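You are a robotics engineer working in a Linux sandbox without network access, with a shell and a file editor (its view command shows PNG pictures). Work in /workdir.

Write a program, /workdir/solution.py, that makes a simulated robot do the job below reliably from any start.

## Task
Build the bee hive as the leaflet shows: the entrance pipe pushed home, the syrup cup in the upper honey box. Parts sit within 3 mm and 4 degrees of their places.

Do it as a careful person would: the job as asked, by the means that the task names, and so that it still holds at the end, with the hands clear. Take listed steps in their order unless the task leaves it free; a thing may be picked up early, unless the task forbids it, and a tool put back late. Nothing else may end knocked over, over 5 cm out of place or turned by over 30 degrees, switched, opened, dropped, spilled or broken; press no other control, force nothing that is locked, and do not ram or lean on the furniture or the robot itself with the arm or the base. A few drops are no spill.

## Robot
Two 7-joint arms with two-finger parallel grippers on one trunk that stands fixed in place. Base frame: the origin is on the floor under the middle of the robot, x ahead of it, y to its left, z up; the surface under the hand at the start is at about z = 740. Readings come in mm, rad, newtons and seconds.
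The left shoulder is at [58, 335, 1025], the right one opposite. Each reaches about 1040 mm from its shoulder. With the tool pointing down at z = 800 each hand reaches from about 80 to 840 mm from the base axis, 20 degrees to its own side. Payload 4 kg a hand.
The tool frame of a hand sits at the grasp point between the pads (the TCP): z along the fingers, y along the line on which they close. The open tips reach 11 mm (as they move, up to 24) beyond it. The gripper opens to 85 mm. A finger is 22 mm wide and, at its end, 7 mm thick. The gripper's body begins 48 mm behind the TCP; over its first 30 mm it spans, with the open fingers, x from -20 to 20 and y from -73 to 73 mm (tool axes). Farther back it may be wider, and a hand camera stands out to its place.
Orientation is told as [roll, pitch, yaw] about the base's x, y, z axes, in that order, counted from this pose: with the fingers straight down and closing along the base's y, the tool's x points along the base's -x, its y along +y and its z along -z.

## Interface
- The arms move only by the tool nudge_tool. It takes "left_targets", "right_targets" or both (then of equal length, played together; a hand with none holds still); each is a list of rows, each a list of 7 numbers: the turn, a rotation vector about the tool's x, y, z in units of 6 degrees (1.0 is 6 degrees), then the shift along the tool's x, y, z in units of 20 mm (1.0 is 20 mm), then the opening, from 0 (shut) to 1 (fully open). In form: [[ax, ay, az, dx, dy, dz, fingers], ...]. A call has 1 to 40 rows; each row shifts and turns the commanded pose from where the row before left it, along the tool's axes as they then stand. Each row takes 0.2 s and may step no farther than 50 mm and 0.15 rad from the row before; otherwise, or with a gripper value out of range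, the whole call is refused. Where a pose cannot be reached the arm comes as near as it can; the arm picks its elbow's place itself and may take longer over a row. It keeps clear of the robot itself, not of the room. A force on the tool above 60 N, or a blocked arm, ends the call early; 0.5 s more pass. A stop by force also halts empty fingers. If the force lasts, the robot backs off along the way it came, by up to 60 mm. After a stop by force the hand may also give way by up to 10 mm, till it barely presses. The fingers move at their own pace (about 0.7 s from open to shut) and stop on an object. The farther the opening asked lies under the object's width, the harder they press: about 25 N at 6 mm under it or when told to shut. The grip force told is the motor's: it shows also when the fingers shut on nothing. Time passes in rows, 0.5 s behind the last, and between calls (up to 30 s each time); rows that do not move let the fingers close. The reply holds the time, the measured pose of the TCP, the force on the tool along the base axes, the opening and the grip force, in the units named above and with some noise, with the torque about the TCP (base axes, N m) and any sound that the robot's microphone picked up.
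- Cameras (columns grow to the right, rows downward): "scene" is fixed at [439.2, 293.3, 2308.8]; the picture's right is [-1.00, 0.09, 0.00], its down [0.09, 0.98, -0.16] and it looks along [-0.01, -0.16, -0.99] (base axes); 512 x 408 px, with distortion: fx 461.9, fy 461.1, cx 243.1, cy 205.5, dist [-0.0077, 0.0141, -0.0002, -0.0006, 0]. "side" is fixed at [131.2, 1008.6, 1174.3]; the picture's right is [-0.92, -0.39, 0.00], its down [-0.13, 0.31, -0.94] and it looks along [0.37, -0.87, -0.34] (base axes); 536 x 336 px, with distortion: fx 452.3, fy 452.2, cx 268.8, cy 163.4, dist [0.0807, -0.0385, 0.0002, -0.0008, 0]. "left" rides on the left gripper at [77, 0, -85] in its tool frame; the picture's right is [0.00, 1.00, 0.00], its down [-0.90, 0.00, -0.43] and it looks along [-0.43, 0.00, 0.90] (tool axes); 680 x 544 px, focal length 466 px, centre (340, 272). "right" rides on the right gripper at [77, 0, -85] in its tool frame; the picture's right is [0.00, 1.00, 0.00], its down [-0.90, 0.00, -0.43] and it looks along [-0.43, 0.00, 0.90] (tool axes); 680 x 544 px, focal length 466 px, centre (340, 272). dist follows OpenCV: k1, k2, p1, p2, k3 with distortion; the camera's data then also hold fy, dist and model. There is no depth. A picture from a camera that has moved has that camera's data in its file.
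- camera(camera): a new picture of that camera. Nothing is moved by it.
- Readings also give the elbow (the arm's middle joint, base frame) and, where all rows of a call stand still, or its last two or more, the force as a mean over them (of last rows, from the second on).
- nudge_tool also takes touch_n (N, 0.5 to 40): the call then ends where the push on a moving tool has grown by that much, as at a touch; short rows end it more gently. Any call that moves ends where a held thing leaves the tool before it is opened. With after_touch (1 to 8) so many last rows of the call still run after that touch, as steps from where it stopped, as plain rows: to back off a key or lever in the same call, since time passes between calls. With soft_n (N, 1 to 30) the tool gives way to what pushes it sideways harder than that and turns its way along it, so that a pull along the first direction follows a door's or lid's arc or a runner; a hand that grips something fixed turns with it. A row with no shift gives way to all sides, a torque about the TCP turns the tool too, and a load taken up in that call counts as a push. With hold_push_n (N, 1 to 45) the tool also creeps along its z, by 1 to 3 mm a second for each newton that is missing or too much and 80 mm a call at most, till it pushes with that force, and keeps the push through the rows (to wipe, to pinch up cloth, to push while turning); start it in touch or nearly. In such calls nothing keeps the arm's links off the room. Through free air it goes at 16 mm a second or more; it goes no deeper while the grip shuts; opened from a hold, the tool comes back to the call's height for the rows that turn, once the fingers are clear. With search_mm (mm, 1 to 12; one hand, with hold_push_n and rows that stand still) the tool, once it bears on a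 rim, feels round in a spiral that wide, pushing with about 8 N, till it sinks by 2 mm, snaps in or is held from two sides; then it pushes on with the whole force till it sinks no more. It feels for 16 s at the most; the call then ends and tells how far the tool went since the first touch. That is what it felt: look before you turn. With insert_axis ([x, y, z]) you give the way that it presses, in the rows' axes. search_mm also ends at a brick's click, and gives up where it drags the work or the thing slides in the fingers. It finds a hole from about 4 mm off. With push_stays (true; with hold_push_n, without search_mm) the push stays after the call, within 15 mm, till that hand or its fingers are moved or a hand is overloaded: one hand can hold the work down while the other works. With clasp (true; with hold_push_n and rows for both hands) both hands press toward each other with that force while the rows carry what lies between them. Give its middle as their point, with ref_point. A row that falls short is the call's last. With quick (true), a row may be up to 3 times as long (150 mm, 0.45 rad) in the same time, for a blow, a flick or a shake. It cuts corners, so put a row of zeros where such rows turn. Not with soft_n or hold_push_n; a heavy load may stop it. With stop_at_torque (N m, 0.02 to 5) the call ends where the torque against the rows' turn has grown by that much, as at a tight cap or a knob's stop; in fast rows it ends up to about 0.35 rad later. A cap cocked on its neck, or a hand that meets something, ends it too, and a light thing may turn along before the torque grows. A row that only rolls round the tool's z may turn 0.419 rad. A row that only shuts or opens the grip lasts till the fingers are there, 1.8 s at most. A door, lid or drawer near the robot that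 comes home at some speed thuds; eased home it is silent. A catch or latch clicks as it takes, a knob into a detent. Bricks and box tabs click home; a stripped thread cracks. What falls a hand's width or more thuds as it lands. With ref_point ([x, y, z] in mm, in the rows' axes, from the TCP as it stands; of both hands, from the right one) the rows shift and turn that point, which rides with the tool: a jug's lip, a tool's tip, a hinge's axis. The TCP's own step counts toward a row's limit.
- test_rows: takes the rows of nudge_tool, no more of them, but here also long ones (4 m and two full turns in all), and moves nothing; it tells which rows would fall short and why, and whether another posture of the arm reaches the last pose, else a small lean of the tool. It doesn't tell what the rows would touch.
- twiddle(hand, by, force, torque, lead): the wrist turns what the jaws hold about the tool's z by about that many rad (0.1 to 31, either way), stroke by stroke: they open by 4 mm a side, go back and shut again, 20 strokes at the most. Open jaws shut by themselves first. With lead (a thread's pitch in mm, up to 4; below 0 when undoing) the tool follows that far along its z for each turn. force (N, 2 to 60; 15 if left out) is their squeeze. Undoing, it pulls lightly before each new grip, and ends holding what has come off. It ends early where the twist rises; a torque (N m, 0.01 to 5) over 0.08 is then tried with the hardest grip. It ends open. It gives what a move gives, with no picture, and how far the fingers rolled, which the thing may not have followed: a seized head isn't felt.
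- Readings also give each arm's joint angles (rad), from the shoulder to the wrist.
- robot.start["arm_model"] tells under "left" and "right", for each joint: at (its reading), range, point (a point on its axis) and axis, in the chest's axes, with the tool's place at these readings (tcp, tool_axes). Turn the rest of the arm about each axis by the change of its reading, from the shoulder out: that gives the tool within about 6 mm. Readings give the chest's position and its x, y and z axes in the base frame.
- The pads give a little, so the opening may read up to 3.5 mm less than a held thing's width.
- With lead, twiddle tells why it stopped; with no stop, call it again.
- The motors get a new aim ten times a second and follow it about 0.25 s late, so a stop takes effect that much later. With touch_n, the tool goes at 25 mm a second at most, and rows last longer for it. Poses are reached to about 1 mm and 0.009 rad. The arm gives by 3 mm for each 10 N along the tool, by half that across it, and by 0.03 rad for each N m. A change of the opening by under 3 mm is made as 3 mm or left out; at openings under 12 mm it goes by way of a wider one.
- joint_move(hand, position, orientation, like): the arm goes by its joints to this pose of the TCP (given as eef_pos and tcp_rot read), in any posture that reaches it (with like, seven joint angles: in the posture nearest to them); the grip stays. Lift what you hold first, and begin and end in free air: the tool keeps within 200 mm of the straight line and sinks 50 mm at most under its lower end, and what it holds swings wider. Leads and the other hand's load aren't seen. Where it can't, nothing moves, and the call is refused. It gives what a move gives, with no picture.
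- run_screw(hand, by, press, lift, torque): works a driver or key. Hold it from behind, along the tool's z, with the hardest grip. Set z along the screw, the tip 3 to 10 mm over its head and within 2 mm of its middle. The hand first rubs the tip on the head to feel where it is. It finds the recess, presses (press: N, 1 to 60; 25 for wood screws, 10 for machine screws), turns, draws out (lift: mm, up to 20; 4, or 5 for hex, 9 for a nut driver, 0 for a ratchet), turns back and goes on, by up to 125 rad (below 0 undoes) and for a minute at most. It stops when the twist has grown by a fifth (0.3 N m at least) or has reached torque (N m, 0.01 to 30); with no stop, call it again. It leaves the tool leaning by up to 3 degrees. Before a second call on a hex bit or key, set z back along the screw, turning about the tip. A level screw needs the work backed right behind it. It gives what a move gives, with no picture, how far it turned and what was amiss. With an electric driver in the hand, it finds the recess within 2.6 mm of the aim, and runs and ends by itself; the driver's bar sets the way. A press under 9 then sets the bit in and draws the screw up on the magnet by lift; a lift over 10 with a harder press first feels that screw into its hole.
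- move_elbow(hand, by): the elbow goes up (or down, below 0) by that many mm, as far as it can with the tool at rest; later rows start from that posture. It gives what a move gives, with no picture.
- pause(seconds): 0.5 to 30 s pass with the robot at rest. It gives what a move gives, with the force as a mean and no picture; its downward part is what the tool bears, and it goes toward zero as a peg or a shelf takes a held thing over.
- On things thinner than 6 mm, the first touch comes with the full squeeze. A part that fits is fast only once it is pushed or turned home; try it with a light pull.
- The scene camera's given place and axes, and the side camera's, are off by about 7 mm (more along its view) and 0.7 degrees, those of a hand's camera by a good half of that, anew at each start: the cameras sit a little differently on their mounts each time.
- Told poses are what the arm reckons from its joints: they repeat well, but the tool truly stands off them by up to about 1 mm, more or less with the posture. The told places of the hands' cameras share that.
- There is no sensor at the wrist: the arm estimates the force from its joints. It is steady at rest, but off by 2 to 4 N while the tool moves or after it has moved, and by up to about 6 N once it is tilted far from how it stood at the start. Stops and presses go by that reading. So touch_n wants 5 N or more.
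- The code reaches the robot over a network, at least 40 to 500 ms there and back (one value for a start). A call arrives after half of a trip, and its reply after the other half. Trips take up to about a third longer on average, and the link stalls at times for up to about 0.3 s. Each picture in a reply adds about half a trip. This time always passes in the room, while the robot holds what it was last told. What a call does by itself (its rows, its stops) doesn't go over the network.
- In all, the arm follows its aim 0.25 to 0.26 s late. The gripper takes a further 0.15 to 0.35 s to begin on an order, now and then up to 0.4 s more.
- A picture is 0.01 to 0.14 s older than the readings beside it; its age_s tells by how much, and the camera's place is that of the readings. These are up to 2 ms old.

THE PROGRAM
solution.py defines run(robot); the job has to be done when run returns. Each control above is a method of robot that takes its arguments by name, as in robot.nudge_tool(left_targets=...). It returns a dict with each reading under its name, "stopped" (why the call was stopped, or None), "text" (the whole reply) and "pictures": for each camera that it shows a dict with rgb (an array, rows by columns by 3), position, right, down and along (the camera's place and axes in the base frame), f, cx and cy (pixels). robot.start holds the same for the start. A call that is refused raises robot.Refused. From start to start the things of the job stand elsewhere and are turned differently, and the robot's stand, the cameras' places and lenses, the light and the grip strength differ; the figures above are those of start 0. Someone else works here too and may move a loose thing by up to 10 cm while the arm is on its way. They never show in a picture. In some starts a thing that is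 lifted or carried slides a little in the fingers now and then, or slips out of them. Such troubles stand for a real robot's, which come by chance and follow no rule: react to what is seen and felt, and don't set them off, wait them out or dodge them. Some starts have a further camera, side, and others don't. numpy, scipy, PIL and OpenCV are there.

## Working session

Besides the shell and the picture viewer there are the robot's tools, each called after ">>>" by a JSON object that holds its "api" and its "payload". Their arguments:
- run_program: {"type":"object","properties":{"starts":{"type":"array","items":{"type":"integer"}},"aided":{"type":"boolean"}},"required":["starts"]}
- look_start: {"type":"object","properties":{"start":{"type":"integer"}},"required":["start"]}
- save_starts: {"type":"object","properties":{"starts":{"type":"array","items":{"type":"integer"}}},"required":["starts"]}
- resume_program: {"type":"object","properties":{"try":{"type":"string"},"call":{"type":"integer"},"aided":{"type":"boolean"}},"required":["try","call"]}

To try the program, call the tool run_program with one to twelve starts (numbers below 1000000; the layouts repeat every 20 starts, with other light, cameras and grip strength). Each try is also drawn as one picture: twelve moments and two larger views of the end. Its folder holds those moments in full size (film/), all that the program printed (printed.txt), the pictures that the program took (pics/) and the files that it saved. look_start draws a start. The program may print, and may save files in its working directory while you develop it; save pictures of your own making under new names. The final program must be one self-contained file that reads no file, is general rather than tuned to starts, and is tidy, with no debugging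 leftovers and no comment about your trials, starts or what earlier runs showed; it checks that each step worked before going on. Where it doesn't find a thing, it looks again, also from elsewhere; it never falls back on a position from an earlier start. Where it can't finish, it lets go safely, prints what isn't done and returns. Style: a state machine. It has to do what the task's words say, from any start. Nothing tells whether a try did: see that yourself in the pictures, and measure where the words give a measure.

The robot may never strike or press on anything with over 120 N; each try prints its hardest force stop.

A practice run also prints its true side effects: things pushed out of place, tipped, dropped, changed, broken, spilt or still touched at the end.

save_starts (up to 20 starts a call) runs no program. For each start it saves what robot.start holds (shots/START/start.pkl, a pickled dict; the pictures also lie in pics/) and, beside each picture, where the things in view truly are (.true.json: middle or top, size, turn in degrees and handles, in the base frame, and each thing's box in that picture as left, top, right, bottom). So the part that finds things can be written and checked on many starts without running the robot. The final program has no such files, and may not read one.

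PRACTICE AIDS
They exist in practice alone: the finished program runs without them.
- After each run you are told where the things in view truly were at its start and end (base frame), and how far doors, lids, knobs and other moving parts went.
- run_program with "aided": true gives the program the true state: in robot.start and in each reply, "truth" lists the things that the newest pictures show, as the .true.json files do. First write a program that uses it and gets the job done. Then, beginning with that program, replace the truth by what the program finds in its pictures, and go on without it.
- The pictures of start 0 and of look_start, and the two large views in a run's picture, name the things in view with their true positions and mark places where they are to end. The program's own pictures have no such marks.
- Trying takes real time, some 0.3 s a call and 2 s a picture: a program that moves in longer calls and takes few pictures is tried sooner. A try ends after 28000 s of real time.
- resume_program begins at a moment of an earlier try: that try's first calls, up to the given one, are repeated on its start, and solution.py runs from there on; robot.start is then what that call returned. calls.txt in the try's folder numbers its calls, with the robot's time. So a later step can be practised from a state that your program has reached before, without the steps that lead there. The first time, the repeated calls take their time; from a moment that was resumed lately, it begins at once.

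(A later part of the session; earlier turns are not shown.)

View /tmp/m.png

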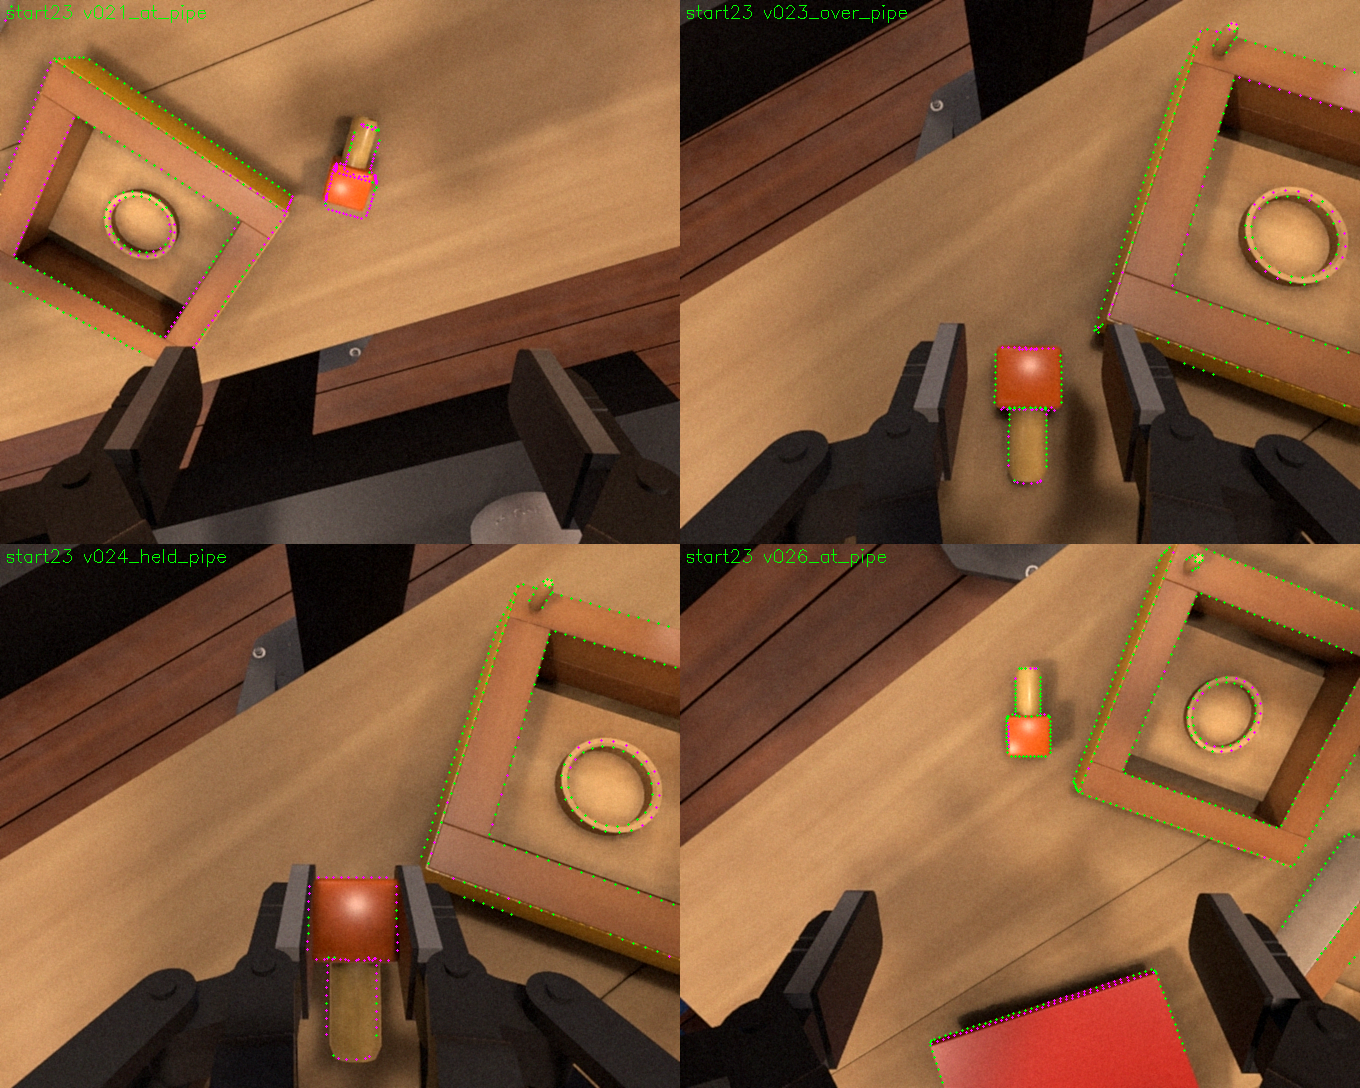

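```bash
cd /workdir && for s in 34 36 22; do echo "#### $s"; grep -v '^\s*$' runs/025_start$s/log.txt | cut -c1-170 | grep -B6 -A9 "PRINT Setback" | grep -v "^    pic\|TEXT" ; done | head -150
```

```text
#### 34
    inhand brood [-0.7 0.9 1.3 0.1 0.1 0.1] sup 0.83 n 144 true-est [0.8 0.2 -0.9] yaw 0.0 tilt 0
== bring brood t=280.1 call=151 cpu=33
    inhand brood [0.6 -0.3 -0.1 0.3 -1.2 0.2] sup 0.78 n 144 true-est [-0.3 -0.4 -2.6] yaw -0.2 tilt 1
    fit nest [0.1 -0.3 0.3 0.0 -0.0 0.1] sup 0.27 p 0.16 n 112 true-est [0.3 0.2 -1.1] yaw -0.3 tilt 0
    PRINT Setback: the hive is not where it was
== recover brood t=285.5 call=153 cpu=33
== put_aside brood t=285.5 call=153 cpu=33
== bring brood t=285.5 call=153 cpu=34
    inhand brood [-0.3 0.2 0.9 0.1 0.0 -0.1] sup 0.77 n 143 true-est [-0.4 0.3 -3.1] yaw -0.2 tilt 1
== put_down brood t=290.0 call=155 cpu=34
== release brood t=295.1 call=158 cpu=34
== choose brood t=299.1 call=161 cpu=34
--
    fit cup [-0.2 0.1 -0.1 -0.0 0.0 1.3] sup 0.92 p 0.92 n 80 true-est [1.2 1.1 -1.2] yaw 92.3 tilt 0
    gap 33.5 F [-1. -2.  1.] [-0.2 0.3 0.4 0.1 -0.0 0.1]
    inhand cup [-0.1 0.1 0.5 -0.0 -0.2 0.0] sup 0.76 n 78 true-est [0.3 1.1 -1.1] yaw 92.3 tilt 0
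== bring cup t=487.9 call=275 cpu=41
    STOP left stopped in row 9 (left hand): the held thing left the tool; the commanded pose is now the measured one
    PRINT Setback: the left hand was stopped: stopped in row 9 (left hand): the held thing left the tool; the commanded pose is now the measured one
== recover cup t=490.4 call=276 cpu=41
== choose cup t=493.6 call=278 cpu=41
    fit cup [8.2 -6.7 -0.0 0.0 0.0 -0.2] sup 0.06 p 0.02 n 78 true-est [47.8 1.6 -1.3] yaw 102.6 tilt 0
    search cup [(array([744., 305., 742.]), np.float64(1.61))]
    fit cup [0.1 -0.0 -0.1 -0.0 -0.0 0.2] sup 0.94 p 0.94 n 78 true-est [0.1 0.6 -1.6] yaw 71.6 tilt 0
    plan cup left 0.54 True [ 0. 20.  0.] False
== inspect cup t=496.4 call=282 cpu=43
--
    gap 18.0 F [ 0.  1. -1.] [0.6 -0.1 0.6 0.0 0.0 0.3]
    inhand roof [-0.2 0.5 -0.1 -0.2 -0.1 -0.1] sup 0.87 n 136 true-est [0.2 0.1 -1.9] yaw 0.2 tilt 0
== bring roof t=609.8 call=354 cpu=46
    STOP right stopped in row 11 (right hand): the held thing left the tool; the commanded pose is now the measured one
    PRINT Setback: the right hand was stopped: stopped in row 11 (right hand): the held thing left the tool; the commanded pose is now the measured one
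== recover roof t=612.6 call=355 cpu=46
== choose roof t=615.7 call=357 cpu=46
    fit roof [-9.7 7.7 -0.6 0.0 -0.0 -1.6] sup 0.08 p 0.08 n 246 true-est [-32.7 -48.2 -0.7] yaw -6.0 tilt 0
    search roof [(array([ 596., -308.,  741.]), np.float64(1.06))]
    fit roof [-0.1 0.2 0.0 -0.0 -0.0 -0.1] sup 0.87 p 0.87 n 240 true-est [0.0 0.8 -0.9] yaw 0.3 tilt 0
    plan roof right 0.92 True [-0. 30.  0.] False
== inspect roof t=618.9 call=361 cpu=47
#### 36
    inhand brood [-0.5 -0.1 1.1 -0.2 -0.3 -0.1] sup 0.76 n 143 true-est [0.6 0.2 0.2] yaw -0.4 tilt 0
== bring brood t=340.4 call=156 cpu=62
    inhand brood [0.2 0.2 -0.0 0.1 -0.5 0.1] sup 0.83 n 151 true-est [0.3 0.3 -0.7] yaw -0.4 tilt 1
    fit nest [-1.9 0.3 0.2 -0.0 -0.0 -0.1] sup 0.16 p 0.07 n 93 true-est [0.7 -2.1 0.3] yaw 0.5 tilt 0
    PRINT Setback: the hive is not where it was
== recover brood t=345.8 call=158 cpu=62
== put_aside brood t=345.8 call=158 cpu=62
== bring brood t=345.8 call=158 cpu=63
    STOP right stopped in row 11 (right hand): the held thing left the tool; the commanded pose is now the measured one
    PRINT Setback: the right hand was stopped: stopped in row 11 (right hand): the held thing left the tool; the commanded pose is now the measured one
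== recover brood t=349.6 call=159 cpu=63
== choose brood t=352.9 call=161 cpu=63
    fit brood [-7.1 -3.7 1.4 0.0 -0.0 -2.3] sup 0.47 p 0.42 n 384 true-est [1.2 22.2 -1.7] yaw 0.1 tilt 0
    search brood [(array([ 778., -208.,  742.]), np.float64(0.47))]
    fit brood [-0.3 0.1 -0.1 -0.0 0.0 -0.0] sup 0.78 p 0.78 n 384 true-est [0.4 0.0 -1.7] yaw 0.1 tilt 0
    plan brood right 0.41 True [ 0. 20. -0.] False
== inspect brood t=357.3 call=165 cpu=63
--
== pick honey t=507.1 call=256 cpu=70
    fit honey [0.3 -0.2 -0.8 0.1 0.0 0.0] sup 0.73 p 0.73 n 192 true-est [0.0 0.2 -0.8] yaw 0.1 tilt 0
    gap 18.0 F [-1.  1.  2.] [-0.1 0.3 -0.1 0.0 -0.1 0.2]
    inhand honey [-6.8 0.2 19.4 0.0 -0.2 -0.1] sup 0.66 n 159 true-est [0.2 -0.1 -0.9] yaw 0.1 tilt 0
    PRINT Setback: the honey box has slid too far in the fingers
== recover honey t=520.3 call=266 cpu=70
== put_aside honey t=520.3 call=266 cpu=70
== put_down honey t=520.3 call=266 cpu=70
== release honey t=525.3 call=269 cpu=70
== choose honey t=530.3 call=272 cpu=70
    fit honey [-0.6 0.4 1.2 0.1 0.0 -0.1] sup 0.77 p 0.77 n 292 true-est [0.4 -0.1 -1.4] yaw 0.1 tilt 0
    plan honey right 1.15 True [ 0. 20. -0.] False
== inspect honey t=533.3 call=275 cpu=70
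#### 22
    fit pipe [0.6 2.4 0.0 0.0 0.0 -0.0] sup 0.87 p 0.87 n 106 true-est [0.0 0.6 -0.2] yaw 0.4 tilt 0
    plan pipe right 0.44 True [  0. -10.   0.] True
== pick pipe t=159.6 call=68 cpu=30
    fit pipe [-3.4 -3.7 -0.0 0.0 -0.0 0.7] sup 0.07 p 0.02 n 96 true-est [-47.4 -38.8 -0.1] yaw 2.7 tilt 0
    PRINT Setback: the entrance pipe is not where it was
== recover pipe t=162.1 call=70 cpu=30
== choose pipe t=162.1 call=70 cpu=30
    fit pipe [4.0 -4.9 -0.0 0.0 0.0 0.8] sup 0.04 p 0.01 n 115 true-est [-68.9 -63.4 -0.1] yaw 2.6 tilt 0
    search pipe [(array([ 322., -437.,  739.]), np.float64(1.03))]
    fit pipe [0.2 -0.0 0.1 0.0 0.0 -0.2] sup 0.82 p 0.82 n 115 true-est [0.2 -0.3 1.2] yaw 0.1 tilt 0
    plan pipe right 0.86 True [  0. -10.   0.] True
== inspect pipe t=167.7 call=75 cpu=31
--
    fit cover [0.0 -0.0 0.1 0.0 0.0 0.0] sup 0.93 p 0.93 n 150 true-est [-0.1 -0.9 -0.0] yaw 0.4 tilt 0
    gap 21.3 F [-1.  1.  1.] [0.6 0.1 -0.9 -0.0 0.0 0.1]
    inhand cover [-0.2 0.1 0.1 0.0 0.1 -0.1] sup 0.77 n 106 true-est [0.0 -0.7 0.2] yaw 0.4 tilt 0
== bring cover t=506.1 call=266 cpu=54
    STOP left stopped in row 3 (left hand): the held thing left the tool; the commanded pose is now the measured one
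    PRINT Setback: the left hand was stopped: stopped in row 3 (left hand): the held thing left the tool; the commanded pose is now the measured one
== recover cover t=507.4 call=267 cpu=54
== choose cover t=510.6 call=269 cpu=54
    fit cover [-12.5 -12.7 -0.1 -0.0 0.0 -3.2] sup 0.94 p 0.94 n 165 true-est [-0.3 -0.9 -0.0] yaw 0.4 tilt 0
    plan cover left 0.0 True [0. 0. 0.] False
== inspect cover t=512.2 call=271 cpu=54
    fit honey [0.0 0.0 0.1 0.1 0.0 -0.0] sup 0.75 p 0.75 n 276 true-est [-0.9 -0.1 0.1] yaw -0.5 tilt 0
```

```bash
cd /workdir && cat src/d_find.py src/c_fit.py
```

```text
# ---------------------------------------------------------------- finding things

PLAN_PITCH = 3.0
PLAN_X, PLAN_Y = np.arange(120, 1200, PLAN_PITCH), np.arange(-900, 900, PLAN_PITCH)
PLAN_POINTS = grid(PLAN_X, PLAN_Y, [0])

# kind: the colour of its top, the height of that, and how often that top repeats in a full turn (0: round)
TOPS = {"floor": ("cedar", 22, 2), "nest": ("cedar", 49, 4), "brood": ("cedar", 39, 4), "honey": ("cedar", 31, 4),
        "roof": ("red", 38, 2), "cup": ("red", 17, 0), "cover": ("blue", 14, 0), "pipe": ("orange", 15, 0)}
FLAT_SPREAD = np.array([8, 8, 3, 0.005, 0.005, 0.1])


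def surface(points, bodies, margin=0.0):
    """The top of the highest body under or over each point, with the bodies grown sideways by margin."""
    top = np.full(len(points), -np.inf)
    for shape, place in bodies:
        near = np.flatnonzero(np.linalg.norm(points[:, :2] - place[:2, 3], axis=1) < shape.radius + margin)
        for normals, offsets, _ in shape.solids if len(near) else ():
            normals = normals @ place[:3, :3].T
            room = (offsets + normals @ place[:3, 3] + margin * np.linalg.norm(normals[:, :2], axis=1)
                    - points[near, :2] @ normals[:, :2].T)
            rising = np.where(np.abs(normals[:, 2]) < 1e-6, 1e-6, normals[:, 2])
            high, low = (room / rising)[:, rising > 0].min(1), (room / rising)[:, rising < 0].max(1)
            top[near] = np.maximum(top[near], np.where(high >= low, high, -np.inf))
    return top


def plan_view(view, colour, z):
    """The picture laid on a level plane: 1 where it has the colour, -1 where not, 0 where it shows nothing."""
    points = PLAN_POINTS + z * Z
    shown = view.shows(points)
    plan = np.zeros(len(points), np.float32)
    values = cv2.GaussianBlur(view.colour(colour), (0, 0), 1.0)
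    plan[shown] = 2 * ndimage.map_coordinates(values, view.project(points[shown]).T[::-1], order=1) - 1
    return plan.reshape(len(PLAN_X), len(PLAN_Y))


@functools.lru_cache(maxsize=None)
def stencils(kind):
    """For each yaw, weights that are positive on the thing's coloured top and negative round it."""
    repeats = TOPS[kind][2] if kind in TOPS else 1
    reach = int((SHAPES[kind].radius + 16 if repeats else 33) / PLAN_PITCH)
    steps = np.arange(-reach, reach + 1) * PLAN_PITCH
    yaws = np.arange(0, 2 * np.pi / repeats - 1e-6, 5 * DEG) if repeats else [0.0]
    points, result = grid(steps, steps, [0]), []
    for yaw in yaws:
        if repeats:
            inside = surface(points, [(SHAPES[kind], turn(yaw * Z))]) > 10
        else:
            inside = np.linalg.norm(points, axis=1) < {"cup": 17, "cover": 11, "pipe": 13}[kind]
        inside = inside.reshape(len(steps), -1)
        distance = ndimage.distance_transform_edt(~inside) * PLAN_PITCH
        around = (distance > (0 if repeats else 6)) & (distance < 16)
        result.append((yaw, (inside / inside.sum() - around / around.sum()).astype(np.float32) / 2))
    return result


def peaks(plan, patterns, count, least):
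    """The best (score, x, y, yaw) matches of the patterns in a plan."""
    if not plan.any():
        return []
    box = ndimage.find_objects((plan != 0).astype(int))[0]
    scores = np.array([cv2.filter2D(plan[box], -1, weights, borderType=cv2.BORDER_CONSTANT) for _, weights in patterns])
    best = scores.max(0)
    tops = np.argwhere((best == ndimage.maximum_filter(best, 21)) & (best > least))
    found = [(best[i, j], PLAN_X[box[0]][i], PLAN_Y[box[1]][j], patterns[scores[:, i, j].argmax()][0]) for i, j in tops]
    return sorted(found, reverse=True)[:count]


def colour_match(view, shape, place, others=()):
    """How well the shape's spots have their colours: the worst colour counts, and a hidden one as middling."""
    points, facing = carry(place, shape.spots[:, :3]), shape.spots[:, 3:] @ place[:3, :3].T
    shown, names = view.shows(points, [(shape, place), *others]), np.array(shape.colours)
    shown &= ~facing.any(1) | ((facing * unit(view.camera[:3, 3] - points)).sum(1) > 0.2)
    pixels, shares = view.project(points), []
    for name in set(shape.colours):
        values = sample(cv2.dilate(view.colour(name), np.ones((5, 5))), pixels[None])[0][shown & (names == name)]
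        shares.append((values.sum() + 1.4) / (len(values) + 2))
    return min(shares)


def level_search(shift_range, turn_range):
    return np.diag([shift_range, shift_range, 0, 0, 0, turn_range])[[0, 1, 5]]


def peg_evidence(view, shape, place, others=()):
    outline = Outline(view, shape, place, others)
    pegs = outline.tags == PEG
    if not pegs.any():
        return 0.0
    offset, clear = outline.matches(2)
    return float((clear * np.exp(-0.5 * (offset / 0.8) ** 2) - 0.35)[pegs].sum())


def twins(kind, place):
    """The poses in which a part looks as it does at place, but for its pegs or their holes."""
    if kind == "floor":
        return [place, place @ shift(y=-35.4) @ turn(np.pi * Z)]
    return [place @ turn(k * QUARTER * Z) for k in range(4 if kind in (*BOXES, "cover") else 1)]


def rate(view, kind, fit, others=()):
    """Rates from 0 to 1 how well the picture bears out that a thing is there, and that it is of this kind."""
    shape = SHAPES[kind]
    keyed = min(1, fit.tag_support[KEY] / 0.55) if (shape.edges[:, 10] == KEY).any() else 1
    colour = colour_match(view, shape, fit.place, others)
    fit.presence = fit.support * np.sqrt(min(1, colour / 0.7))
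    fit.quality = fit.support * keyed * np.sqrt(colour)
    return fit


def share_shown(view, kind, place, others=()):
    return view.shows(carry(place, SHAPES[kind].skin + 0.5 * Z), others).mean()


def detect(view, kind, table_z, others=()):
    """Fits of the things in the picture that may be of this kind, standing on the table."""
    colour, height, _ = TOPS[kind]
    turns, turn_range = {"cover": (np.arange(5) * 18, 10), "pipe": (np.arange(12) * 30, 16),
                         "roof": ((0, 90), 4), "floor": ((0, 90), 4)}.get(kind, ((0,), 4))
    search, fits = level_search(6, turn_range * DEG)[:2 if kind == "cup" else 3], []
    for _, x, y, yaw in peaks(plan_view(view, colour, table_z + height), stencils(kind), 3, 0.33):
        centred = shift(*-middle_of(kind, np.eye(4))[:2])
        starts = [upright(x, y, table_z, yaw) @ inverse(centred) @ turn(more * DEG * Z) @ centred for more in turns]
        fit = max((fit_shape(view, SHAPES[kind], start, FLAT_SPREAD, search, others) for start in starts),
                  key=lambda fit: fit.support)
        if all(norm((fit.place - other.place)[:3, 3]) > 5 for other in fits):
            fits.append(rate(view, kind, fit, others))
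    return fits


def overlap(kind, place, part):
    reach = sum({"cup": 15, "pipe": 10}.get(name, 58) for name in (kind, part.kind))
    return norm((middle_of(kind, place) - part.middle())[:2]) < reach


def recognise(views, wanted, table_z, known=()):
    """The parts of the wanted kinds that stand on the table in the pictures, beside those already known."""
    groups, wanted, found = [], list(wanted), []
    for kind in sorted(set(wanted)):
        seen = [(view, fit.place, fit.quality * share_shown(view, kind, fit.place))
                for view in views for fit in detect(view, kind, table_z, bodies_of(known))]
        seen = [entry for entry in seen if entry[2] > 0.25]
        for _, place, worth in seen:
            mates = [entry for entry in seen if norm(middle_of(kind, entry[1]) - middle_of(kind, place)) < 16]
            groups.append((sum(entry[2] ** 3 for entry in mates) + worth ** 3, kind, place, mates))
    for worth, kind, place, mates in sorted(groups, key=lambda group: -group[0]):
        if worth > 0.2 and kind in wanted and not any(overlap(kind, place, part) for part in [*known, *found]):
            def evidence(guess):
                return sum(peg_evidence(view, SHAPES[kind], min(twins(kind, seen_at),
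                                                                key=lambda twin: angle_between(twin, guess)))
                           for view, seen_at, _ in mates)
            wanted.remove(kind)
            found.append(Part(kind, max(twins(kind, place), key=evidence)))
            found[-1].worth = worth  #dbg
    return found


def find_leaflet(views, table_z):
    """A list with the leaflet, found by the white of its foot, or an empty one."""
    plans = np.array([plan_view(view, "white", table_z) for view in views])
    plan = plans.sum(0) / np.maximum((plans != 0).sum(0), 1).astype(np.float32)
    steps = np.arange(-90, 91) * PLAN_PITCH
    patterns = []
    for yaw in np.arange(-140, -39, 2) * DEG:
        x, y, _ = carry(turn(-yaw * Z), grid(steps, steps, [0])).T.reshape(3, len(steps), -1)
        inside = (np.abs(x) < 210) & (y > 0) & (y < 40)
        around = (np.abs(x) < 255) & (y > -30) & (y < 40) & ~inside
        patterns.append((yaw, (inside / inside.sum() - around / around.sum()).astype(np.float32) / 2))
    return [Part("leaflet", upright(x, y, table_z, yaw)) for _, x, y, yaw in peaks(plan, patterns, 1, 0.3)]


def calibrate(parts, views, table_z):
    """Finds how each hand's camera sits on its mount, and the table's height, from parts seen several times.

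    Returns the mounts by hand and the height, and moves parts and cameras to where the pictures agree.
    """
    large = [part for part in parts if part.kind not in ("cup", "pipe")]
    sightings, least_noise = [], np.diag([0.35, 0.35, 0.35, 0.003, 0.003, 0.0015]) ** 2
    for (index, part), view in itertools.product(enumerate(large), views):
        if share_shown(view, part.kind, part.place) > 0.6:
            fit = fit_shape(view, part.shape, part.place, np.array([8, 8, 8, 0.05, 0.05, 0.1]),
                            level_search(10, 2 * DEG), bodies_of(other for other in parts if other is not part))
            if fit.support > 0.6:
                weight = np.linalg.inv(np.linalg.inv(fit.information + 1e-3 * np.eye(6)) + least_noise)
                sightings.append((index, HANDS.index(view.hand), view.told, inverse(view.camera) @ fit.place,
                                  np.linalg.cholesky(weight).T))
    scales = np.array([3, 3, 6, 0.006, 0.006, 0.006, 0.7, 0.7, 0.7] * 2 + [3] + [10, 10, 0.05] * len(large))

    def unpack(values):
        """Each hand's mount and the offset of its reckoning, the table's height, and the parts' poses."""
        values = values * scales
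        places = [upright(part.place[0, 3] + x, part.place[1, 3] + y, table_z + values[18], yaw_of(part.place) + yaw)
                  for part, (x, y, yaw) in zip(large, values[19:].reshape(-1, 3))]
        return *np.hsplit(values[:18].reshape(2, 9), [6]), table_z + values[18], places

    def misses(values):
        mounts, offsets, _, places = unpack(values)
        rows = [root @ step_between(pose(offsets[hand]) @ nudged(told, mounts[hand]) @ seen, places[index])
                for index, hand, told, seen, root in sightings]
        return np.concatenate([values] + [row * (1 + row @ row / 6) ** -0.3 for row in rows])

    result = optimize.least_squares(misses, np.zeros(len(scales)), max_nfev=25)
    mounts, _, height, places = unpack(result.x)
    for part, place in zip(large, places):
        part.place = place
    for view in views:
        view.camera = nudged(view.told, mounts[HANDS.index(view.hand)])
    print("   cal", len(sightings), "rms", np.sqrt(np.mean(result.fun ** 2)).round(2), "z", round(height, 2), np.round(mounts * [1, 1, 1, 57.3, 57.3, 57.3], 2).tolist())  #dbg
    return mounts, height


# ---------------------------------------------------------------- pictures

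# Limits on a colour's tint against the table's: weights of red and of yellow, the sums for "not" and for "fully".
COLOURS = {"cedar": ((1, -0.45, 0.03, 0.08), (1, 0, 0.32, 0.22)),
           "red": ((1, -1.5, 0.25, 0.45), (1, 0, 0.12, 0.25)),
           "orange": ((1, 0, 0.18, 0.3), (1, -1.5, 0.55, 0.35)),
           "blue": ((0, 1, -0.42, -0.55), (1, 0, -0.2, -0.3)),
           "teal": ((1, 0, -0.1, -0.2), (1, -1, -0.06, -0.16)),
           "yellow": ((0, 1, 0.15, 0.3), (1, 0, 0.28, 0.2)),
           "white": ((0, 1, -0.05, -0.1), (1, -1, -0.06, 0.0), (1, 0, 0.01, -0.03))}


class View:
    """A picture with its camera's pose (x right, y down, z along the view)."""

    def __init__(self, picture, hand, mount=np.zeros(6), hiders=(), table_tint=None):
        axes = np.array([picture["right"], picture["down"], picture["along"]], float).T
        self.told = pose(picture["position"], Rotation.from_matrix(axes).as_matrix())
        self.hand, self.camera, self.hiders = hand, nudged(self.told, mount), list(hiders)
        self.focus, self.middle = picture["f"], np.array([picture["cx"], picture["cy"]]) - 0.5
        rgb = np.asarray(picture["rgb"], np.float32)
        self.size = np.array(rgb.shape[1::-1])
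        opponent = np.array([[1 / 3, 1 / 3, 1 / 3], [1.2, -1.2, 0], [0.3, 0.6, -0.9]], np.float32)
        self.channels = cv2.GaussianBlur(rgb, (0, 0), 0.7) @ opponent.T
        self.tints = -np.diff(np.log(cv2.GaussianBlur(rgb, (0, 0), 1.0) + 8), axis=-1)
        self.table_tint = self.wood_tint() if table_tint is None else table_tint

    def wood_tint(self):
        """The commonest brownish tint (log of red over green, and of green over blue)."""
        tints = self.tints[::4, ::4].reshape(-1, 2)
        counts, reds, yellows = np.histogram2d(*tints.T, bins=60, range=((0.05, 0.65), (0.2, 0.8)))
        i, j = np.unravel_index(ndimage.gaussian_filter(counts, 1.5).argmax(), counts.shape)
        return np.array([reds[i], yellows[j]], np.float32) + 0.005

    def colour(self, name):
        """How much each pixel has the named colour, from 0 to 1."""
        red, yellow = np.moveaxis(self.tints - self.table_tint, -1, 0)
        share = np.float32(1)
        for of_red, of_yellow, none, full in COLOURS[name]:
            share = share * np.clip((of_red * red + of_yellow * yellow - none) / (full - none), 0, 1)
        return share * (self.channels[..., 0] > 45) if name == "white" else share

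    def project(self, points):
        local = carry(inverse(self.camera), points)
        return local[..., :2] / np.maximum(local[..., 2:], 1e-3) * self.focus + self.middle

    def shows(self, points, bodies=(), border=3):
        """Which points lie in the picture with none of the (shape, pose) bodies in front."""
        pixels = self.project(points)
        shown = ((pixels >= border) & (pixels < self.size - 1 - border)).all(-1)
        shown[shown] = ~hidden(points[shown], self.camera[:3, 3], list(bodies) + self.hiders)
        return shown


def hidden(points, eye, bodies, skin=0.12):
    """Which points have a solid between them and the eye."""
    blocked = np.zeros(len(points), bool)
    for shape, place in bodies:
        back = inverse(place)
        starts = carry(back, points)
        rays = carry(back, eye) - starts
        for normals, offsets, _ in shape.solids:
            room, rate = offsets - skin - starts @ normals.T, rays @ normals.T
            limit = room / np.where(np.abs(rate) < 1e-9, 1e-9, rate)
            enter = np.where(rate < -1e-9, limit, 0).max(1, initial=0)
            leave = np.where(rate >= -1e-9, limit, 1).min(1, initial=1)
            blocked |= enter < leave
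    return blocked


def sample(image, pixels):
    flat = np.asarray(pixels, np.float32).reshape(pixels.shape[0], -1, 2)
    values = cv2.remap(image, flat, None, cv2.INTER_LINEAR, borderMode=cv2.BORDER_REPLICATE)
    return values.reshape(pixels.shape[:-1] + image.shape[2:])


class Outline:
    """The edge points of a shape that a view should show, and how they move with the shape's pose."""

    def __init__(self, view, shape, place, others=(), keep=None):
        rows = shape.edges
        spine, along, radius, facing = rows[:, :3], rows[:, 3:6], rows[:, 6:7], rows[:, 7:10]
        eye = carry(inverse(place), view.camera[:3, 3])
        across = unit(np.cross(along, eye - spine))
        crease = (radius[:, 0] > 0) & ((np.cross(across, along) * facing).sum(1) > 0.76)
        local = spine + radius * np.where(crease[:, None], facing, across)
        if keep is None:
            keep = ~facing.any(1) | crease | ((np.sign(radius) * across * facing).sum(1) > 0.68)
            keep[keep] = view.shows(carry(place, local[keep]), [(shape, place), *others])
        self.keep, self.local, self.tags, self.soft = keep, local[keep], rows[keep, 10], crease[keep]
        self.pixels = view.project(carry(place, self.local))
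        slopes = np.stack([view.project(carry(place, self.local + 0.1 * axis)) - self.pixels
                           for axis in np.eye(3)], -1) / 0.1
        self.tangents = unit(np.einsum("nij,nj->ni", slopes, along[keep]))
        self.normals = self.tangents[:, ::-1] * (1, -1)
        by_shift = np.einsum("ni,nij->nj", self.normals, slopes)
        self.jacobian = np.hstack([by_shift, np.cross(self.local, by_shift)])
        self.view = view

    def profiles(self, reach):
        """Edge strength across each point, in half pixels from -reach to reach."""
        steps = np.arange(-2 * reach - 1, 2 * reach + 2) / 2
        line = self.pixels[:, None] + steps[:, None] * self.normals[:, None]
        width = np.where(self.tags == PEG, 0.5, 1.5)[:, None, None] * self.tangents[:, None]
        colours = sum(sample(self.view.channels, line + k * width) for k in (-1, 0, 1)) / 3
        level = ndimage.uniform_filter1d(colours[..., 0], 13, axis=1, mode="nearest")[:, 1:-1] + 25
        return np.linalg.norm(colours[:, 2:] - colours[:, :-2], axis=-1) / level

    def crowding(self):
        """Low weight for points on a soft crease or with another edge of the shape right beside them."""
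        gaps = self.pixels[None] - self.pixels[:, None]
        sideways = np.abs((gaps * self.normals[:, None]).sum(-1))
        lengthways = np.abs((gaps * self.tangents[:, None]).sum(-1))
        parallel = np.abs(self.tangents @ self.tangents.T) > 0.95
        apart = np.linalg.norm(self.local[None] - self.local[:, None], axis=-1) > 12
        return np.where((parallel & apart & (sideways < 3) & (lengthways < 5)).any(1), 0.15, 1 - 0.6 * self.soft)

    def matches(self, reach):
        """The offset of the best nearby edge from each point, and how clear that edge is (0 to 1)."""
        strength = self.profiles(reach + 1)
        before, here, after = strength[:, :-2], strength[:, 1:-1], strength[:, 2:]
        offsets = (np.arange(here.shape[1]) - (here.shape[1] - 1) / 2) / 2
        worth = np.where((here >= before) & (here > after), here, 0) * np.exp(-(offsets / reach) ** 2)
        best = np.arange(len(worth)), worth.argmax(1)
        bend = np.minimum(before[best] - 2 * here[best] + after[best], -1e-6)
        offset = offsets[best[1]] + np.clip((before[best] - after[best]) / (4 * bend), -0.25, 0.25)
        return offset, np.where(worth[best] > 0, clearness(here[best]), 0)


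def clearness(strength):
    return strength ** 2 / (strength ** 2 + 0.03 ** 2)


class Fit:
    """A shape's pose as fitted to a picture, with the share of its edges that were found."""

    def __init__(self, place, support=0.0, count=0, information=np.zeros((6, 6)), tag_support=(0, 0, 0)):
        self.place, self.support, self.count = place, support, count
        self.information, self.tag_support, self.presence, self.quality = information, tag_support, 0.0, 0.0


def coarse_step(outline, directions):
    """The mix of the given pose steps (each from -1 to 1) that lays the outline on the most edges."""
    moves = outline.jacobian @ directions.T
    spans = np.percentile(np.abs(moves), 90, axis=0)
    reach = int(min(60, np.abs(moves).sum(1).max() + 2))
    coarseness = max(1.5, (np.prod(2 * spans + 1) / 6000) ** (1 / len(spans)))
    worth = clearness(outline.profiles(reach) / 2)
    worth = ndimage.gaussian_filter1d(worth, 0.8 * coarseness, axis=1)
    grid = np.array(list(itertools.product(
        *[np.linspace(-1, 1, 2 * int(np.ceil(span / coarseness)) + 1) for span in spans])), np.float32)
    columns = np.clip(np.rint(2 * (grid @ moves.T.astype(np.float32) + reach)), 0, 4 * reach).astype(np.int32)
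    scores = worth[np.arange(len(moves)), columns] @ outline.crowding()
    return grid[np.argmax(scores * (1 - 0.02 * (grid ** 2).sum(1)))] @ directions


def fit_shape(view, shape, start, spread, search=None, others=()):
    """Fits a shape's edges to the picture.

    spread holds the expected error of the start pose (six values, or six rows of pose steps);
    search holds the pose steps over which a coarse search is made first.
    """
    spread = np.diag(spread) if np.ndim(spread) == 1 else spread
    prior = np.linalg.inv(spread.T @ spread)
    place, outline = start, Outline(view, shape, start, others)
    if len(outline.pixels) < 12:
        return Fit(start)
    if search is not None:
        place = nudged(place, coarse_step(outline, search))
    keep = None
    for reach, fresh in ((4, True), (3, False), (3, False), (2, True), (2, False), (2, False)):
        outline = Outline(view, shape, place, others, None if fresh else keep)
        if len(outline.pixels) < 12:
            return Fit(start)
        if fresh:
            keep, crowding = outline.keep, outline.crowding()
        offset, clear = outline.matches(reach)
        step, anchor = np.zeros(6), prior @ step_between(place, start)
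        for _ in range(4):
            miss = offset - outline.jacobian @ step
            weight = crowding * clear / (1 + (miss / (0.3 * reach)) ** 2) ** 2
            information = outline.jacobian.T * weight @ outline.jacobian
            step = np.linalg.solve(information + prior, outline.jacobian.T @ (weight * offset) + anchor)
        place = nudged(place, step)
    found = clear * np.exp(-0.5 * (miss / 0.8) ** 2)
    by_tag = [found[outline.tags == tag].sum() / max(4, (outline.tags == tag).sum()) for tag in range(3)]
    return Fit(place, np.average(found, weights=crowding), len(found), information, by_tag)
```

```bash
cd /workdir && export OMP_NUM_THREADS=1; for s in 39 20 36; do echo "### $s"; grep -v '^\s*$' runs/025_start$s/log.txt | cut -c1-200 | grep -v "pic \|^==" | tail -26 | head -25; done; n=$(grep -B3 "Setback: the hive is not" runs/025_start34/log.txt | grep -o "pic [0-9]*" | tail -1 | cut -d' ' -f2); m=$(grep -B3 "Setback: the hive is not" runs/025_start36/log.txt | grep -o "pic [0-9]*" | tail -1| cut -d' ' -f2); python3 dev/vv.py 025_start34 $n 025_start36:$m
```

```text
### 39
    verify [0.2 -0.7 -0.1 -0.0 0.3 -0.1] 0.9 165 true-est [-0.5 1.1 -1.1] yaw -0.0 tilt 0
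    fit cover [0.2 -0.7 -0.0 0.0 0.1 -0.1] sup 0.90 p 0.90 n 165 true-est [-0.5 1.1 -1.2] yaw -0.0 tilt 0
    PRINT The inner cover is in place.
    built [('hive ', [493, 52, 757], 6, 0), ('nest ', [491, 70, 793], 6, 0), ('brood', [491, 70, 838], 6, 0), ('honey', [491, 71, 874], 6, 0), ('honey', [490, 71, 906], 6, 0), ('syrup', [489, 72, 900]
    fit nest [2.2 1.6 -1.9 0.0 -0.0 -0.5] sup 0.91 p 0.91 n 61 true-est [-2.0 -1.0 0.6] yaw -0.1 tilt 0
    verify [-0.3 -0.9 0.3 4.0 -2.7 -0.7] 0.73 103 true-est [-1.5 -0.9 -0.4] yaw 0.6 tilt 4
    built [('hive ', [493, 52, 757], 6, 0), ('nest ', [491, 70, 793], 6, 0), ('brood', [491, 70, 838], 6, 0), ('honey', [491, 71, 874], 6, 0), ('honey', [490, 71, 906], 6, 0), ('syrup', [489, 72, 900]
    plan roof right 0.13 True [-0. 10.  0.] False
    fit cover [-1.5 0.8 1.3 0.0 0.0 0.4] sup 0.75 p 0.75 n 165 true-est [-0.9 -1.3 -0.5] yaw 0.0 tilt 0
    fit roof [1.1 0.1 -0.3 0.0 0.1 0.1] sup 0.85 p 0.85 n 240 true-est [-1.2 -1.5 -0.5] yaw -0.2 tilt 0
    plan roof right 0.14 True [-0. 10.  0.] False
    fit roof [-0.2 0.3 0.2 -0.1 -0.0 -0.0] sup 0.88 p 0.88 n 199 true-est [-0.8 -1.2 -0.7] yaw -0.2 tilt 0
    gap 18.0 F [0. 2. 0.] [0.4 0.1 0.3 -0.1 0.1 0.0]
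    inhand roof [-0.1 -0.4 -0.3 0.2 0.2 0.0] sup 0.86 n 152 true-est [-1.5 -0.3 -1.2] yaw -0.1 tilt 0
    inhand roof [-0.2 0.5 -0.2 0.1 0.2 0.1] sup 0.83 n 157 true-est [-0.1 -1.5 -1.4] yaw 0.3 tilt 0
    fit cover [0.0 0.0 0.0 0.0 0.0 0.0] sup 0.00 p 0.00 n 0 true-est [-0.9 -1.3 -0.5] yaw 0.0 tilt 0
    aligned [-0.4 -0.5 7.0 -0.3 0.2 -0.3] bias [0.8 -0.8 -1.2 0.3 -0.2 -0.0]
    left 1.3 F [-0. -0.  8.] aside [0.4 0.5]
    verify [-0.8 -1.1 0.6 -0.1 -1.1 0.0] 0.78 246 true-est [-1.2 -1.6 -0.2] yaw 0.0 tilt 0
    fit roof [-0.8 -1.1 0.6 -0.0 0.1 0.0] sup 0.83 p 0.83 n 240 true-est [-0.5 -1.5 -0.2] yaw -0.0 tilt 0
    PRINT The roof is in place.
    built [('hive ', [493, 52, 757], 6, 0), ('nest ', [491, 70, 793], 6, 0), ('brood', [491, 70, 838], 6, 0), ('honey', [491, 71, 874], 6, 0), ('honey', [490, 71, 906], 6, 0), ('syrup', [490, 72, 900]
    fit nest [0.4 -0.7 -1.2 0.1 -0.0 -0.5] sup 0.79 p 0.79 n 83 true-est [-0.9 -1.0 0.5] yaw -0.1 tilt 0
    verify [-0.4 -1.1 0.4 3.5 -0.7 -0.4] 0.67 84 true-est [-0.4 -0.7 -0.7] yaw 0.4 tilt 4
    built [('hive ', [493, 52, 757], 6, 0), ('nest ', [491, 70, 793], 6, 0), ('brood', [491, 70, 838], 6, 0), ('honey', [491, 71, 874], 6, 0), ('honey', [490, 71, 906], 6, 0), ('syrup', [490, 72, 900]
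### 20
    verify [-0.5 0.5 0.7 0.0 0.3 -0.2] 0.83 168 true-est [2.0 0.5 0.4] yaw -0.0 tilt 0
    fit cover [-0.5 0.5 0.6 0.0 0.0 -0.2] sup 0.83 p 0.83 n 168 true-est [2.0 0.5 0.5] yaw -0.1 tilt 0
    PRINT The inner cover is in place.
    built [('hive ', [368, -6, 757], 67, 0), ('nest ', [351, 1, 793], 67, 0), ('brood', [352, 2, 838], 67, 0), ('honey', [352, 1, 874], 67, 0), ('honey', [352, 2, 906], 67, 0), ('syrup', [351, 2, 900]
    fit nest [0.3 -0.7 0.3 0.1 -0.0 -0.8] sup 0.84 p 0.84 n 83 true-est [0.5 -0.1 -0.0] yaw 0.3 tilt 0
    verify [-0.2 -2.4 0.1 4.2 -2.4 -1.4] 0.75 94 true-est [0.0 0.2 -0.9] yaw 0.7 tilt 4
    built [('hive ', [368, -6, 757], 67, 0), ('nest ', [351, 1, 793], 67, 0), ('brood', [352, 2, 838], 67, 0), ('honey', [352, 1, 874], 67, 0), ('honey', [352, 2, 906], 67, 0), ('syrup', [351, 2, 900]
    plan roof right 0.0 True [0. 0. 0.] False
    fit cover [0.3 0.1 0.4 0.1 0.0 0.8] sup 0.84 p 0.84 n 165 true-est [1.1 0.2 -0.3] yaw -0.1 tilt 0
    fit roof [0.2 -0.4 -0.1 0.0 0.1 -0.0] sup 0.81 p 0.81 n 293 true-est [0.6 -0.1 -0.2] yaw 0.1 tilt 0
    plan roof right 0.0 True [0. 0. 0.] False
    fit roof [-0.3 -0.1 0.4 -0.1 -0.1 0.0] sup 0.86 p 0.86 n 252 true-est [0.3 0.0 -0.6] yaw 0.1 tilt 0
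    gap 17.9 F [ 0. -0. -1.] [0.5 -0.3 -0.7 -0.0 0.2 0.2]
    inhand roof [0.3 0.0 -0.2 0.0 0.0 -0.2] sup 0.84 n 222 true-est [0.5 0.6 -1.1] yaw 0.2 tilt 0
    inhand roof [-0.1 0.3 -0.1 -0.2 -0.2 -0.0] sup 0.86 n 216 true-est [1.1 -0.4 -1.4] yaw 0.0 tilt 0
    fit cover [0.0 0.0 0.0 0.0 0.0 0.0] sup 0.00 p 0.00 n 0 true-est [1.1 0.2 -0.3] yaw -0.1 tilt 0
    aligned [0.0 0.4 7.3 -0.1 0.2 0.0] bias [-1.2 1.2 3.7 0.1 0.3 -0.2]
    left 1.4 F [-1. -3.  8.] aside [0.3 0.6]
    verify [1.4 1.0 1.1 0.6 -0.1 -0.3] 0.81 290 true-est [0.2 -0.3 -0.5] yaw 0.2 tilt 0
    fit roof [1.3 0.8 1.3 0.1 -0.0 -0.3] sup 0.80 p 0.80 n 294 true-est [0.3 -0.3 -0.7] yaw 0.2 tilt 0
    PRINT The roof is in place.
    built [('hive ', [368, -6, 757], 67, 0), ('nest ', [351, 1, 793], 67, 0), ('brood', [352, 2, 838], 67, 0), ('honey', [352, 1, 874], 67, 0), ('honey', [352, 2, 906], 67, 0), ('syrup', [351, 3, 900]
    fit nest [-0.8 -0.4 0.3 -0.1 -0.0 0.1] sup 0.81 p 0.81 n 83 true-est [0.4 0.5 -0.7] yaw -0.6 tilt 0
    verify [-0.6 -2.3 0.2 4.0 -4.9 -1.6] 0.73 94 true-est [-0.3 0.0 -1.7] yaw -0.0 tilt 4
    built [('hive ', [368, -6, 757], 67, 0), ('nest ', [351, 1, 793], 67, 0), ('brood', [352, 2, 838], 67, 0), ('honey', [352, 1, 874], 67, 0), ('honey', [352, 2, 906], 67, 0), ('syrup', [351, 3, 900]
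### 36
    fit cover [1.7 -1.3 0.6 0.0 -0.0 0.3] sup 0.88 p 0.88 n 163 true-est [0.4 -0.1 -0.5] yaw -0.5 tilt 0
    PRINT The inner cover is in place.
    built [('hive ', [728, -54, 757], -86, 0), ('nest ', [746, -52, 793], -86, 0), ('brood', [746, -52, 838], -85, 0), ('honey', [746, -52, 906], -85, 0), ('honey', [746, -52, 874], -85, 0), ('syrup',
    fit nest [-0.4 -0.5 0.4 0.2 -0.0 -0.2] sup 0.92 p 0.92 n 82 true-est [0.8 -0.7 -0.3] yaw -0.3 tilt 0
    verify [0.5 -1.3 0.8 3.7 1.2 0.5] 0.81 103 true-est [1.3 -0.3 -1.9] yaw -0.9 tilt 4
    built [('hive ', [728, -54, 757], -86, 0), ('nest ', [746, -52, 793], -86, 0), ('brood', [746, -52, 838], -85, 0), ('honey', [746, -52, 906], -85, 0), ('honey', [746, -52, 874], -85, 0), ('syrup',
    plan roof right 0.63 True [ 0. 30. -0.] False
    straighten right -2.178 -0.759
    fit cover [0.0 0.2 -0.5 0.0 -0.0 0.2] sup 0.84 p 0.84 n 165 true-est [0.8 -0.5 -0.4] yaw -0.5 tilt 0
    fit roof [0.3 -0.5 -0.2 -0.0 0.1 0.0] sup 0.84 p 0.84 n 246 true-est [-0.2 -0.5 -0.1] yaw -0.4 tilt 0
    plan roof right 0.63 True [ 0. 30. -0.] False
    fit roof [-0.1 0.2 0.2 0.0 -0.1 -0.1] sup 0.85 p 0.85 n 175 true-est [-0.4 -0.4 -0.2] yaw -0.3 tilt 0
    gap 18.0 F [1. 1. 3.] [0.0 -0.0 -0.7 -0.1 -0.1 -0.1]
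    inhand roof [-0.2 -0.1 -0.2 -0.0 0.1 0.0] sup 0.85 n 145 true-est [-0.4 0.0 -0.8] yaw -0.2 tilt 0
    inhand roof [-4.0 -0.2 7.2 -0.0 -1.1 -0.2] sup 0.87 n 141 true-est [0.2 0.1 -2.2] yaw 0.0 tilt 2
    fit cover [0.0 0.0 0.0 0.0 0.0 0.0] sup 0.00 p 0.00 n 0 true-est [0.8 -0.5 -0.4] yaw -0.5 tilt 0
    aligned [-0.2 0.5 6.7 0.1 0.0 0.3] bias [-0.3 0.5 -0.0 -0.3 -0.1 0.1]
    left 1.1 F [-1. -0.  5.] aside [0.7 1.7]
    verify [-1.5 1.6 0.3 0.2 -0.1 0.3] 0.8 245 true-est [0.5 -0.2 0.2] yaw 0.2 tilt 0
    fit roof [-1.5 1.6 0.3 0.0 -0.1 0.2] sup 0.79 p 0.79 n 245 true-est [0.4 -0.1 0.2] yaw 0.3 tilt 0
    PRINT The roof is in place.
    built [('hive ', [728, -54, 757], -86, 0), ('nest ', [746, -52, 793], -86, 0), ('brood', [746, -52, 838], -85, 0), ('honey', [746, -52, 906], -84, 0), ('honey', [746, -52, 874], -85, 0), ('syrup',
    fit nest [0.1 -0.3 0.3 0.2 -0.0 -0.1] sup 0.94 p 0.94 n 81 true-est [0.9 -0.5 -0.0] yaw -0.4 tilt 0
    verify [0.5 -1.2 0.5 3.5 1.0 0.3] 0.77 93 true-est [1.3 -0.0 -1.4] yaw -0.7 tilt 4
    built [('hive ', [728, -54, 757], -86, 0), ('nest ', [746, -52, 793], -86, 0), ('brood', [746, -52, 838], -85, 0), ('honey', [746, -52, 906], -84, 0), ('honey', [746, -52, 874], -85, 0), ('syrup',
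```

View /tmp/m.png

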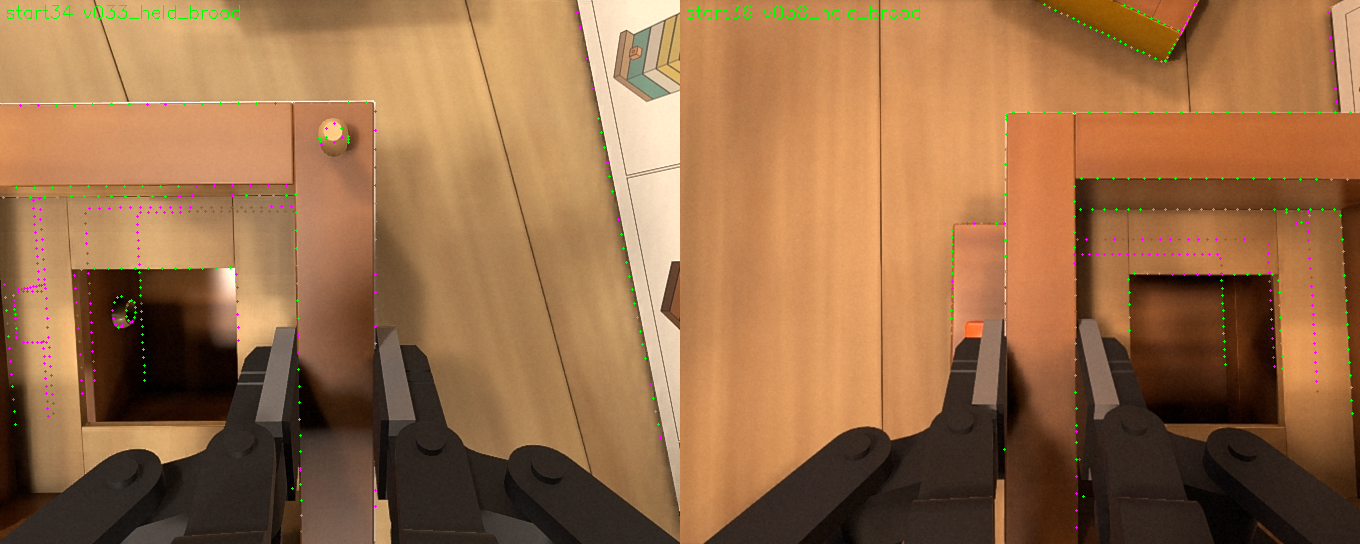

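```bash
cd /workdir && export OMP_NUM_THREADS=1; cat dev/chain.py; python3 dev/chain.py '025_*'
```

```text
import sys,glob,pickle,re,numpy as np
errs=[]
for d in sorted(sum([glob.glob('/workdir/runs/'+a) for a in sys.argv[1:]],[])):
    L=open(d+'/log.txt').read().split('\n')
    b=[eval(l.strip()[6:]) for l in L if l.strip().startswith('built')]
    if not b or not b[-1] or len(b)<5: continue
    b=b[-1]; f=[x for x in b if x[0]=='hive ' and x[1][2]<770][0]; y=np.radians(f[2]); R=np.array([[np.cos(y),-np.sin(y)],[np.sin(y),np.cos(y)]])
    c=np.array(f[1][:2])+17.5*R[:,1]
    s=sorted([x for x in b if x is not f and x[0] not in('entra','syrup')],key=lambda x:x[1][2])
    true=np.array([(np.array(x[1][:2])-c)@R for x in s])
    p=pickle.load(open(sorted(glob.glob(d+'/v*.pkl'))[-1],'rb'))
    B=[T for k,T,cur,built in p['things'] if built and k not in('pipe','cup')]
    ch=np.array([(np.linalg.inv(B[0])@T)[:2,3] for T in B[1:]])
    n=min(len(ch),len(true))
    print(d[-11:],'true',' '.join(f'({a:.1f},{b:.1f})' for a,b in true[:n]),'| chain-true',' '.join(f'({a:.1f},{b:.1f})' for a,b in ch[:n]-true[:n]))
025_start20 true (-0.2,0.9) (1.1,0.4) (0.2,-0.0) (1.1,0.4) (1.1,0.4) (1.6,1.7) | chain-true (-0.7,-0.6) (-0.9,-0.3) (-1.0,0.7) (-1.0,-0.8) (-1.5,-0.3) (-0.8,-0.8)
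025_start21 true (0.2,0.6) (0.2,0.6) (0.3,1.6) (0.3,1.6) (-0.7,1.7) (1.2,0.5) | chain-true (-0.8,-0.9) (0.2,-0.4) (-0.5,-1.2) (-0.7,-1.9) (-0.5,-1.4) (0.5,-1.1)
025_start22 true (0.8,0.6) (0.8,0.6) (0.8,0.6) (0.7,-0.4) (0.8,0.6) (0.7,-0.4) | chain-true (-0.5,0.4) (-1.0,-1.0) (0.4,-0.4) (-1.1,-0.0) (-0.7,0.0) (-0.4,0.2)
025_start24 true (-0.5,0.7) (-0.3,-0.2) (-0.5,0.7) (-0.3,-0.2) (-0.3,-0.2) (-1.3,-0.4) | chain-true (-0.2,-0.0) (0.9,0.3) (0.5,-1.1) (0.5,1.4) (0.7,0.7) (0.6,0.8)
025_start27 true (-1.1,0.7) (-1.1,0.7) (-0.1,0.6) (-0.1,0.6) (0.9,0.5) (-0.1,0.6) | chain-true (1.6,-0.6) (-1.0,-0.6) (0.5,0.2) (0.2,-0.6) (-0.2,-0.5) (-0.6,-0.5)
025_start34 true (-0.8,0.5) (-0.8,0.5) (-0.8,0.5) (-0.8,0.5) (-0.8,0.5) (-0.4,-0.4) | chain-true (1.7,-0.4) (1.6,0.1) (-0.5,-0.7) (2.0,0.3) (1.0,0.1) (0.6,0.4)
025_start35 true (0.7,-0.5) (0.7,0.5) (0.7,-0.5) (0.7,-0.5) (0.7,-0.5) (0.7,0.5) | chain-true (-1.3,0.7) (-1.1,-1.4) (0.1,1.1) (-1.7,0.7) (-0.4,0.5) (-1.2,0.3)
025_start36 true (-0.7,0.6) (-0.7,0.6) (-0.7,0.6) (-0.7,0.6) (0.3,0.5) (-1.7,1.7) | chain-true (0.7,-0.8) (0.8,-0.4) (0.6,-1.4) (0.2,0.1) (0.9,-1.1) (1.3,-0.7)
025_start37 true (-0.5,-0.4) (0.5,-0.5) (0.5,-0.5) (0.5,-0.5) (-0.5,-0.4) (0.5,-0.5) | chain-true (-0.2,-0.2) (-0.5,-0.1) (-1.0,-0.2) (-0.3,0.8) (-0.4,0.6) (-0.3,-0.1)
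025_start38 true (-0.8,0.7) (-0.8,0.7) (-0.8,0.7) (0.2,0.9) (-1.0,1.7) (0.4,-0.0) | chain-true (-0.1,-1.6) (-0.3,-1.0) (0.1,-0.9) (-0.3,-1.7) (-0.0,-1.0) (0.3,-1.5)
025_start39 true (-0.1,0.6) (-0.1,0.6) (-0.0,1.6) (-1.0,1.7) (-0.0,1.6) (0.1,2.6) | chain-true (0.3,-1.6) (1.0,-0.6) (-0.8,-1.4) (0.5,-1.3) (-0.3,-1.9) (0.4,-1.8)
```

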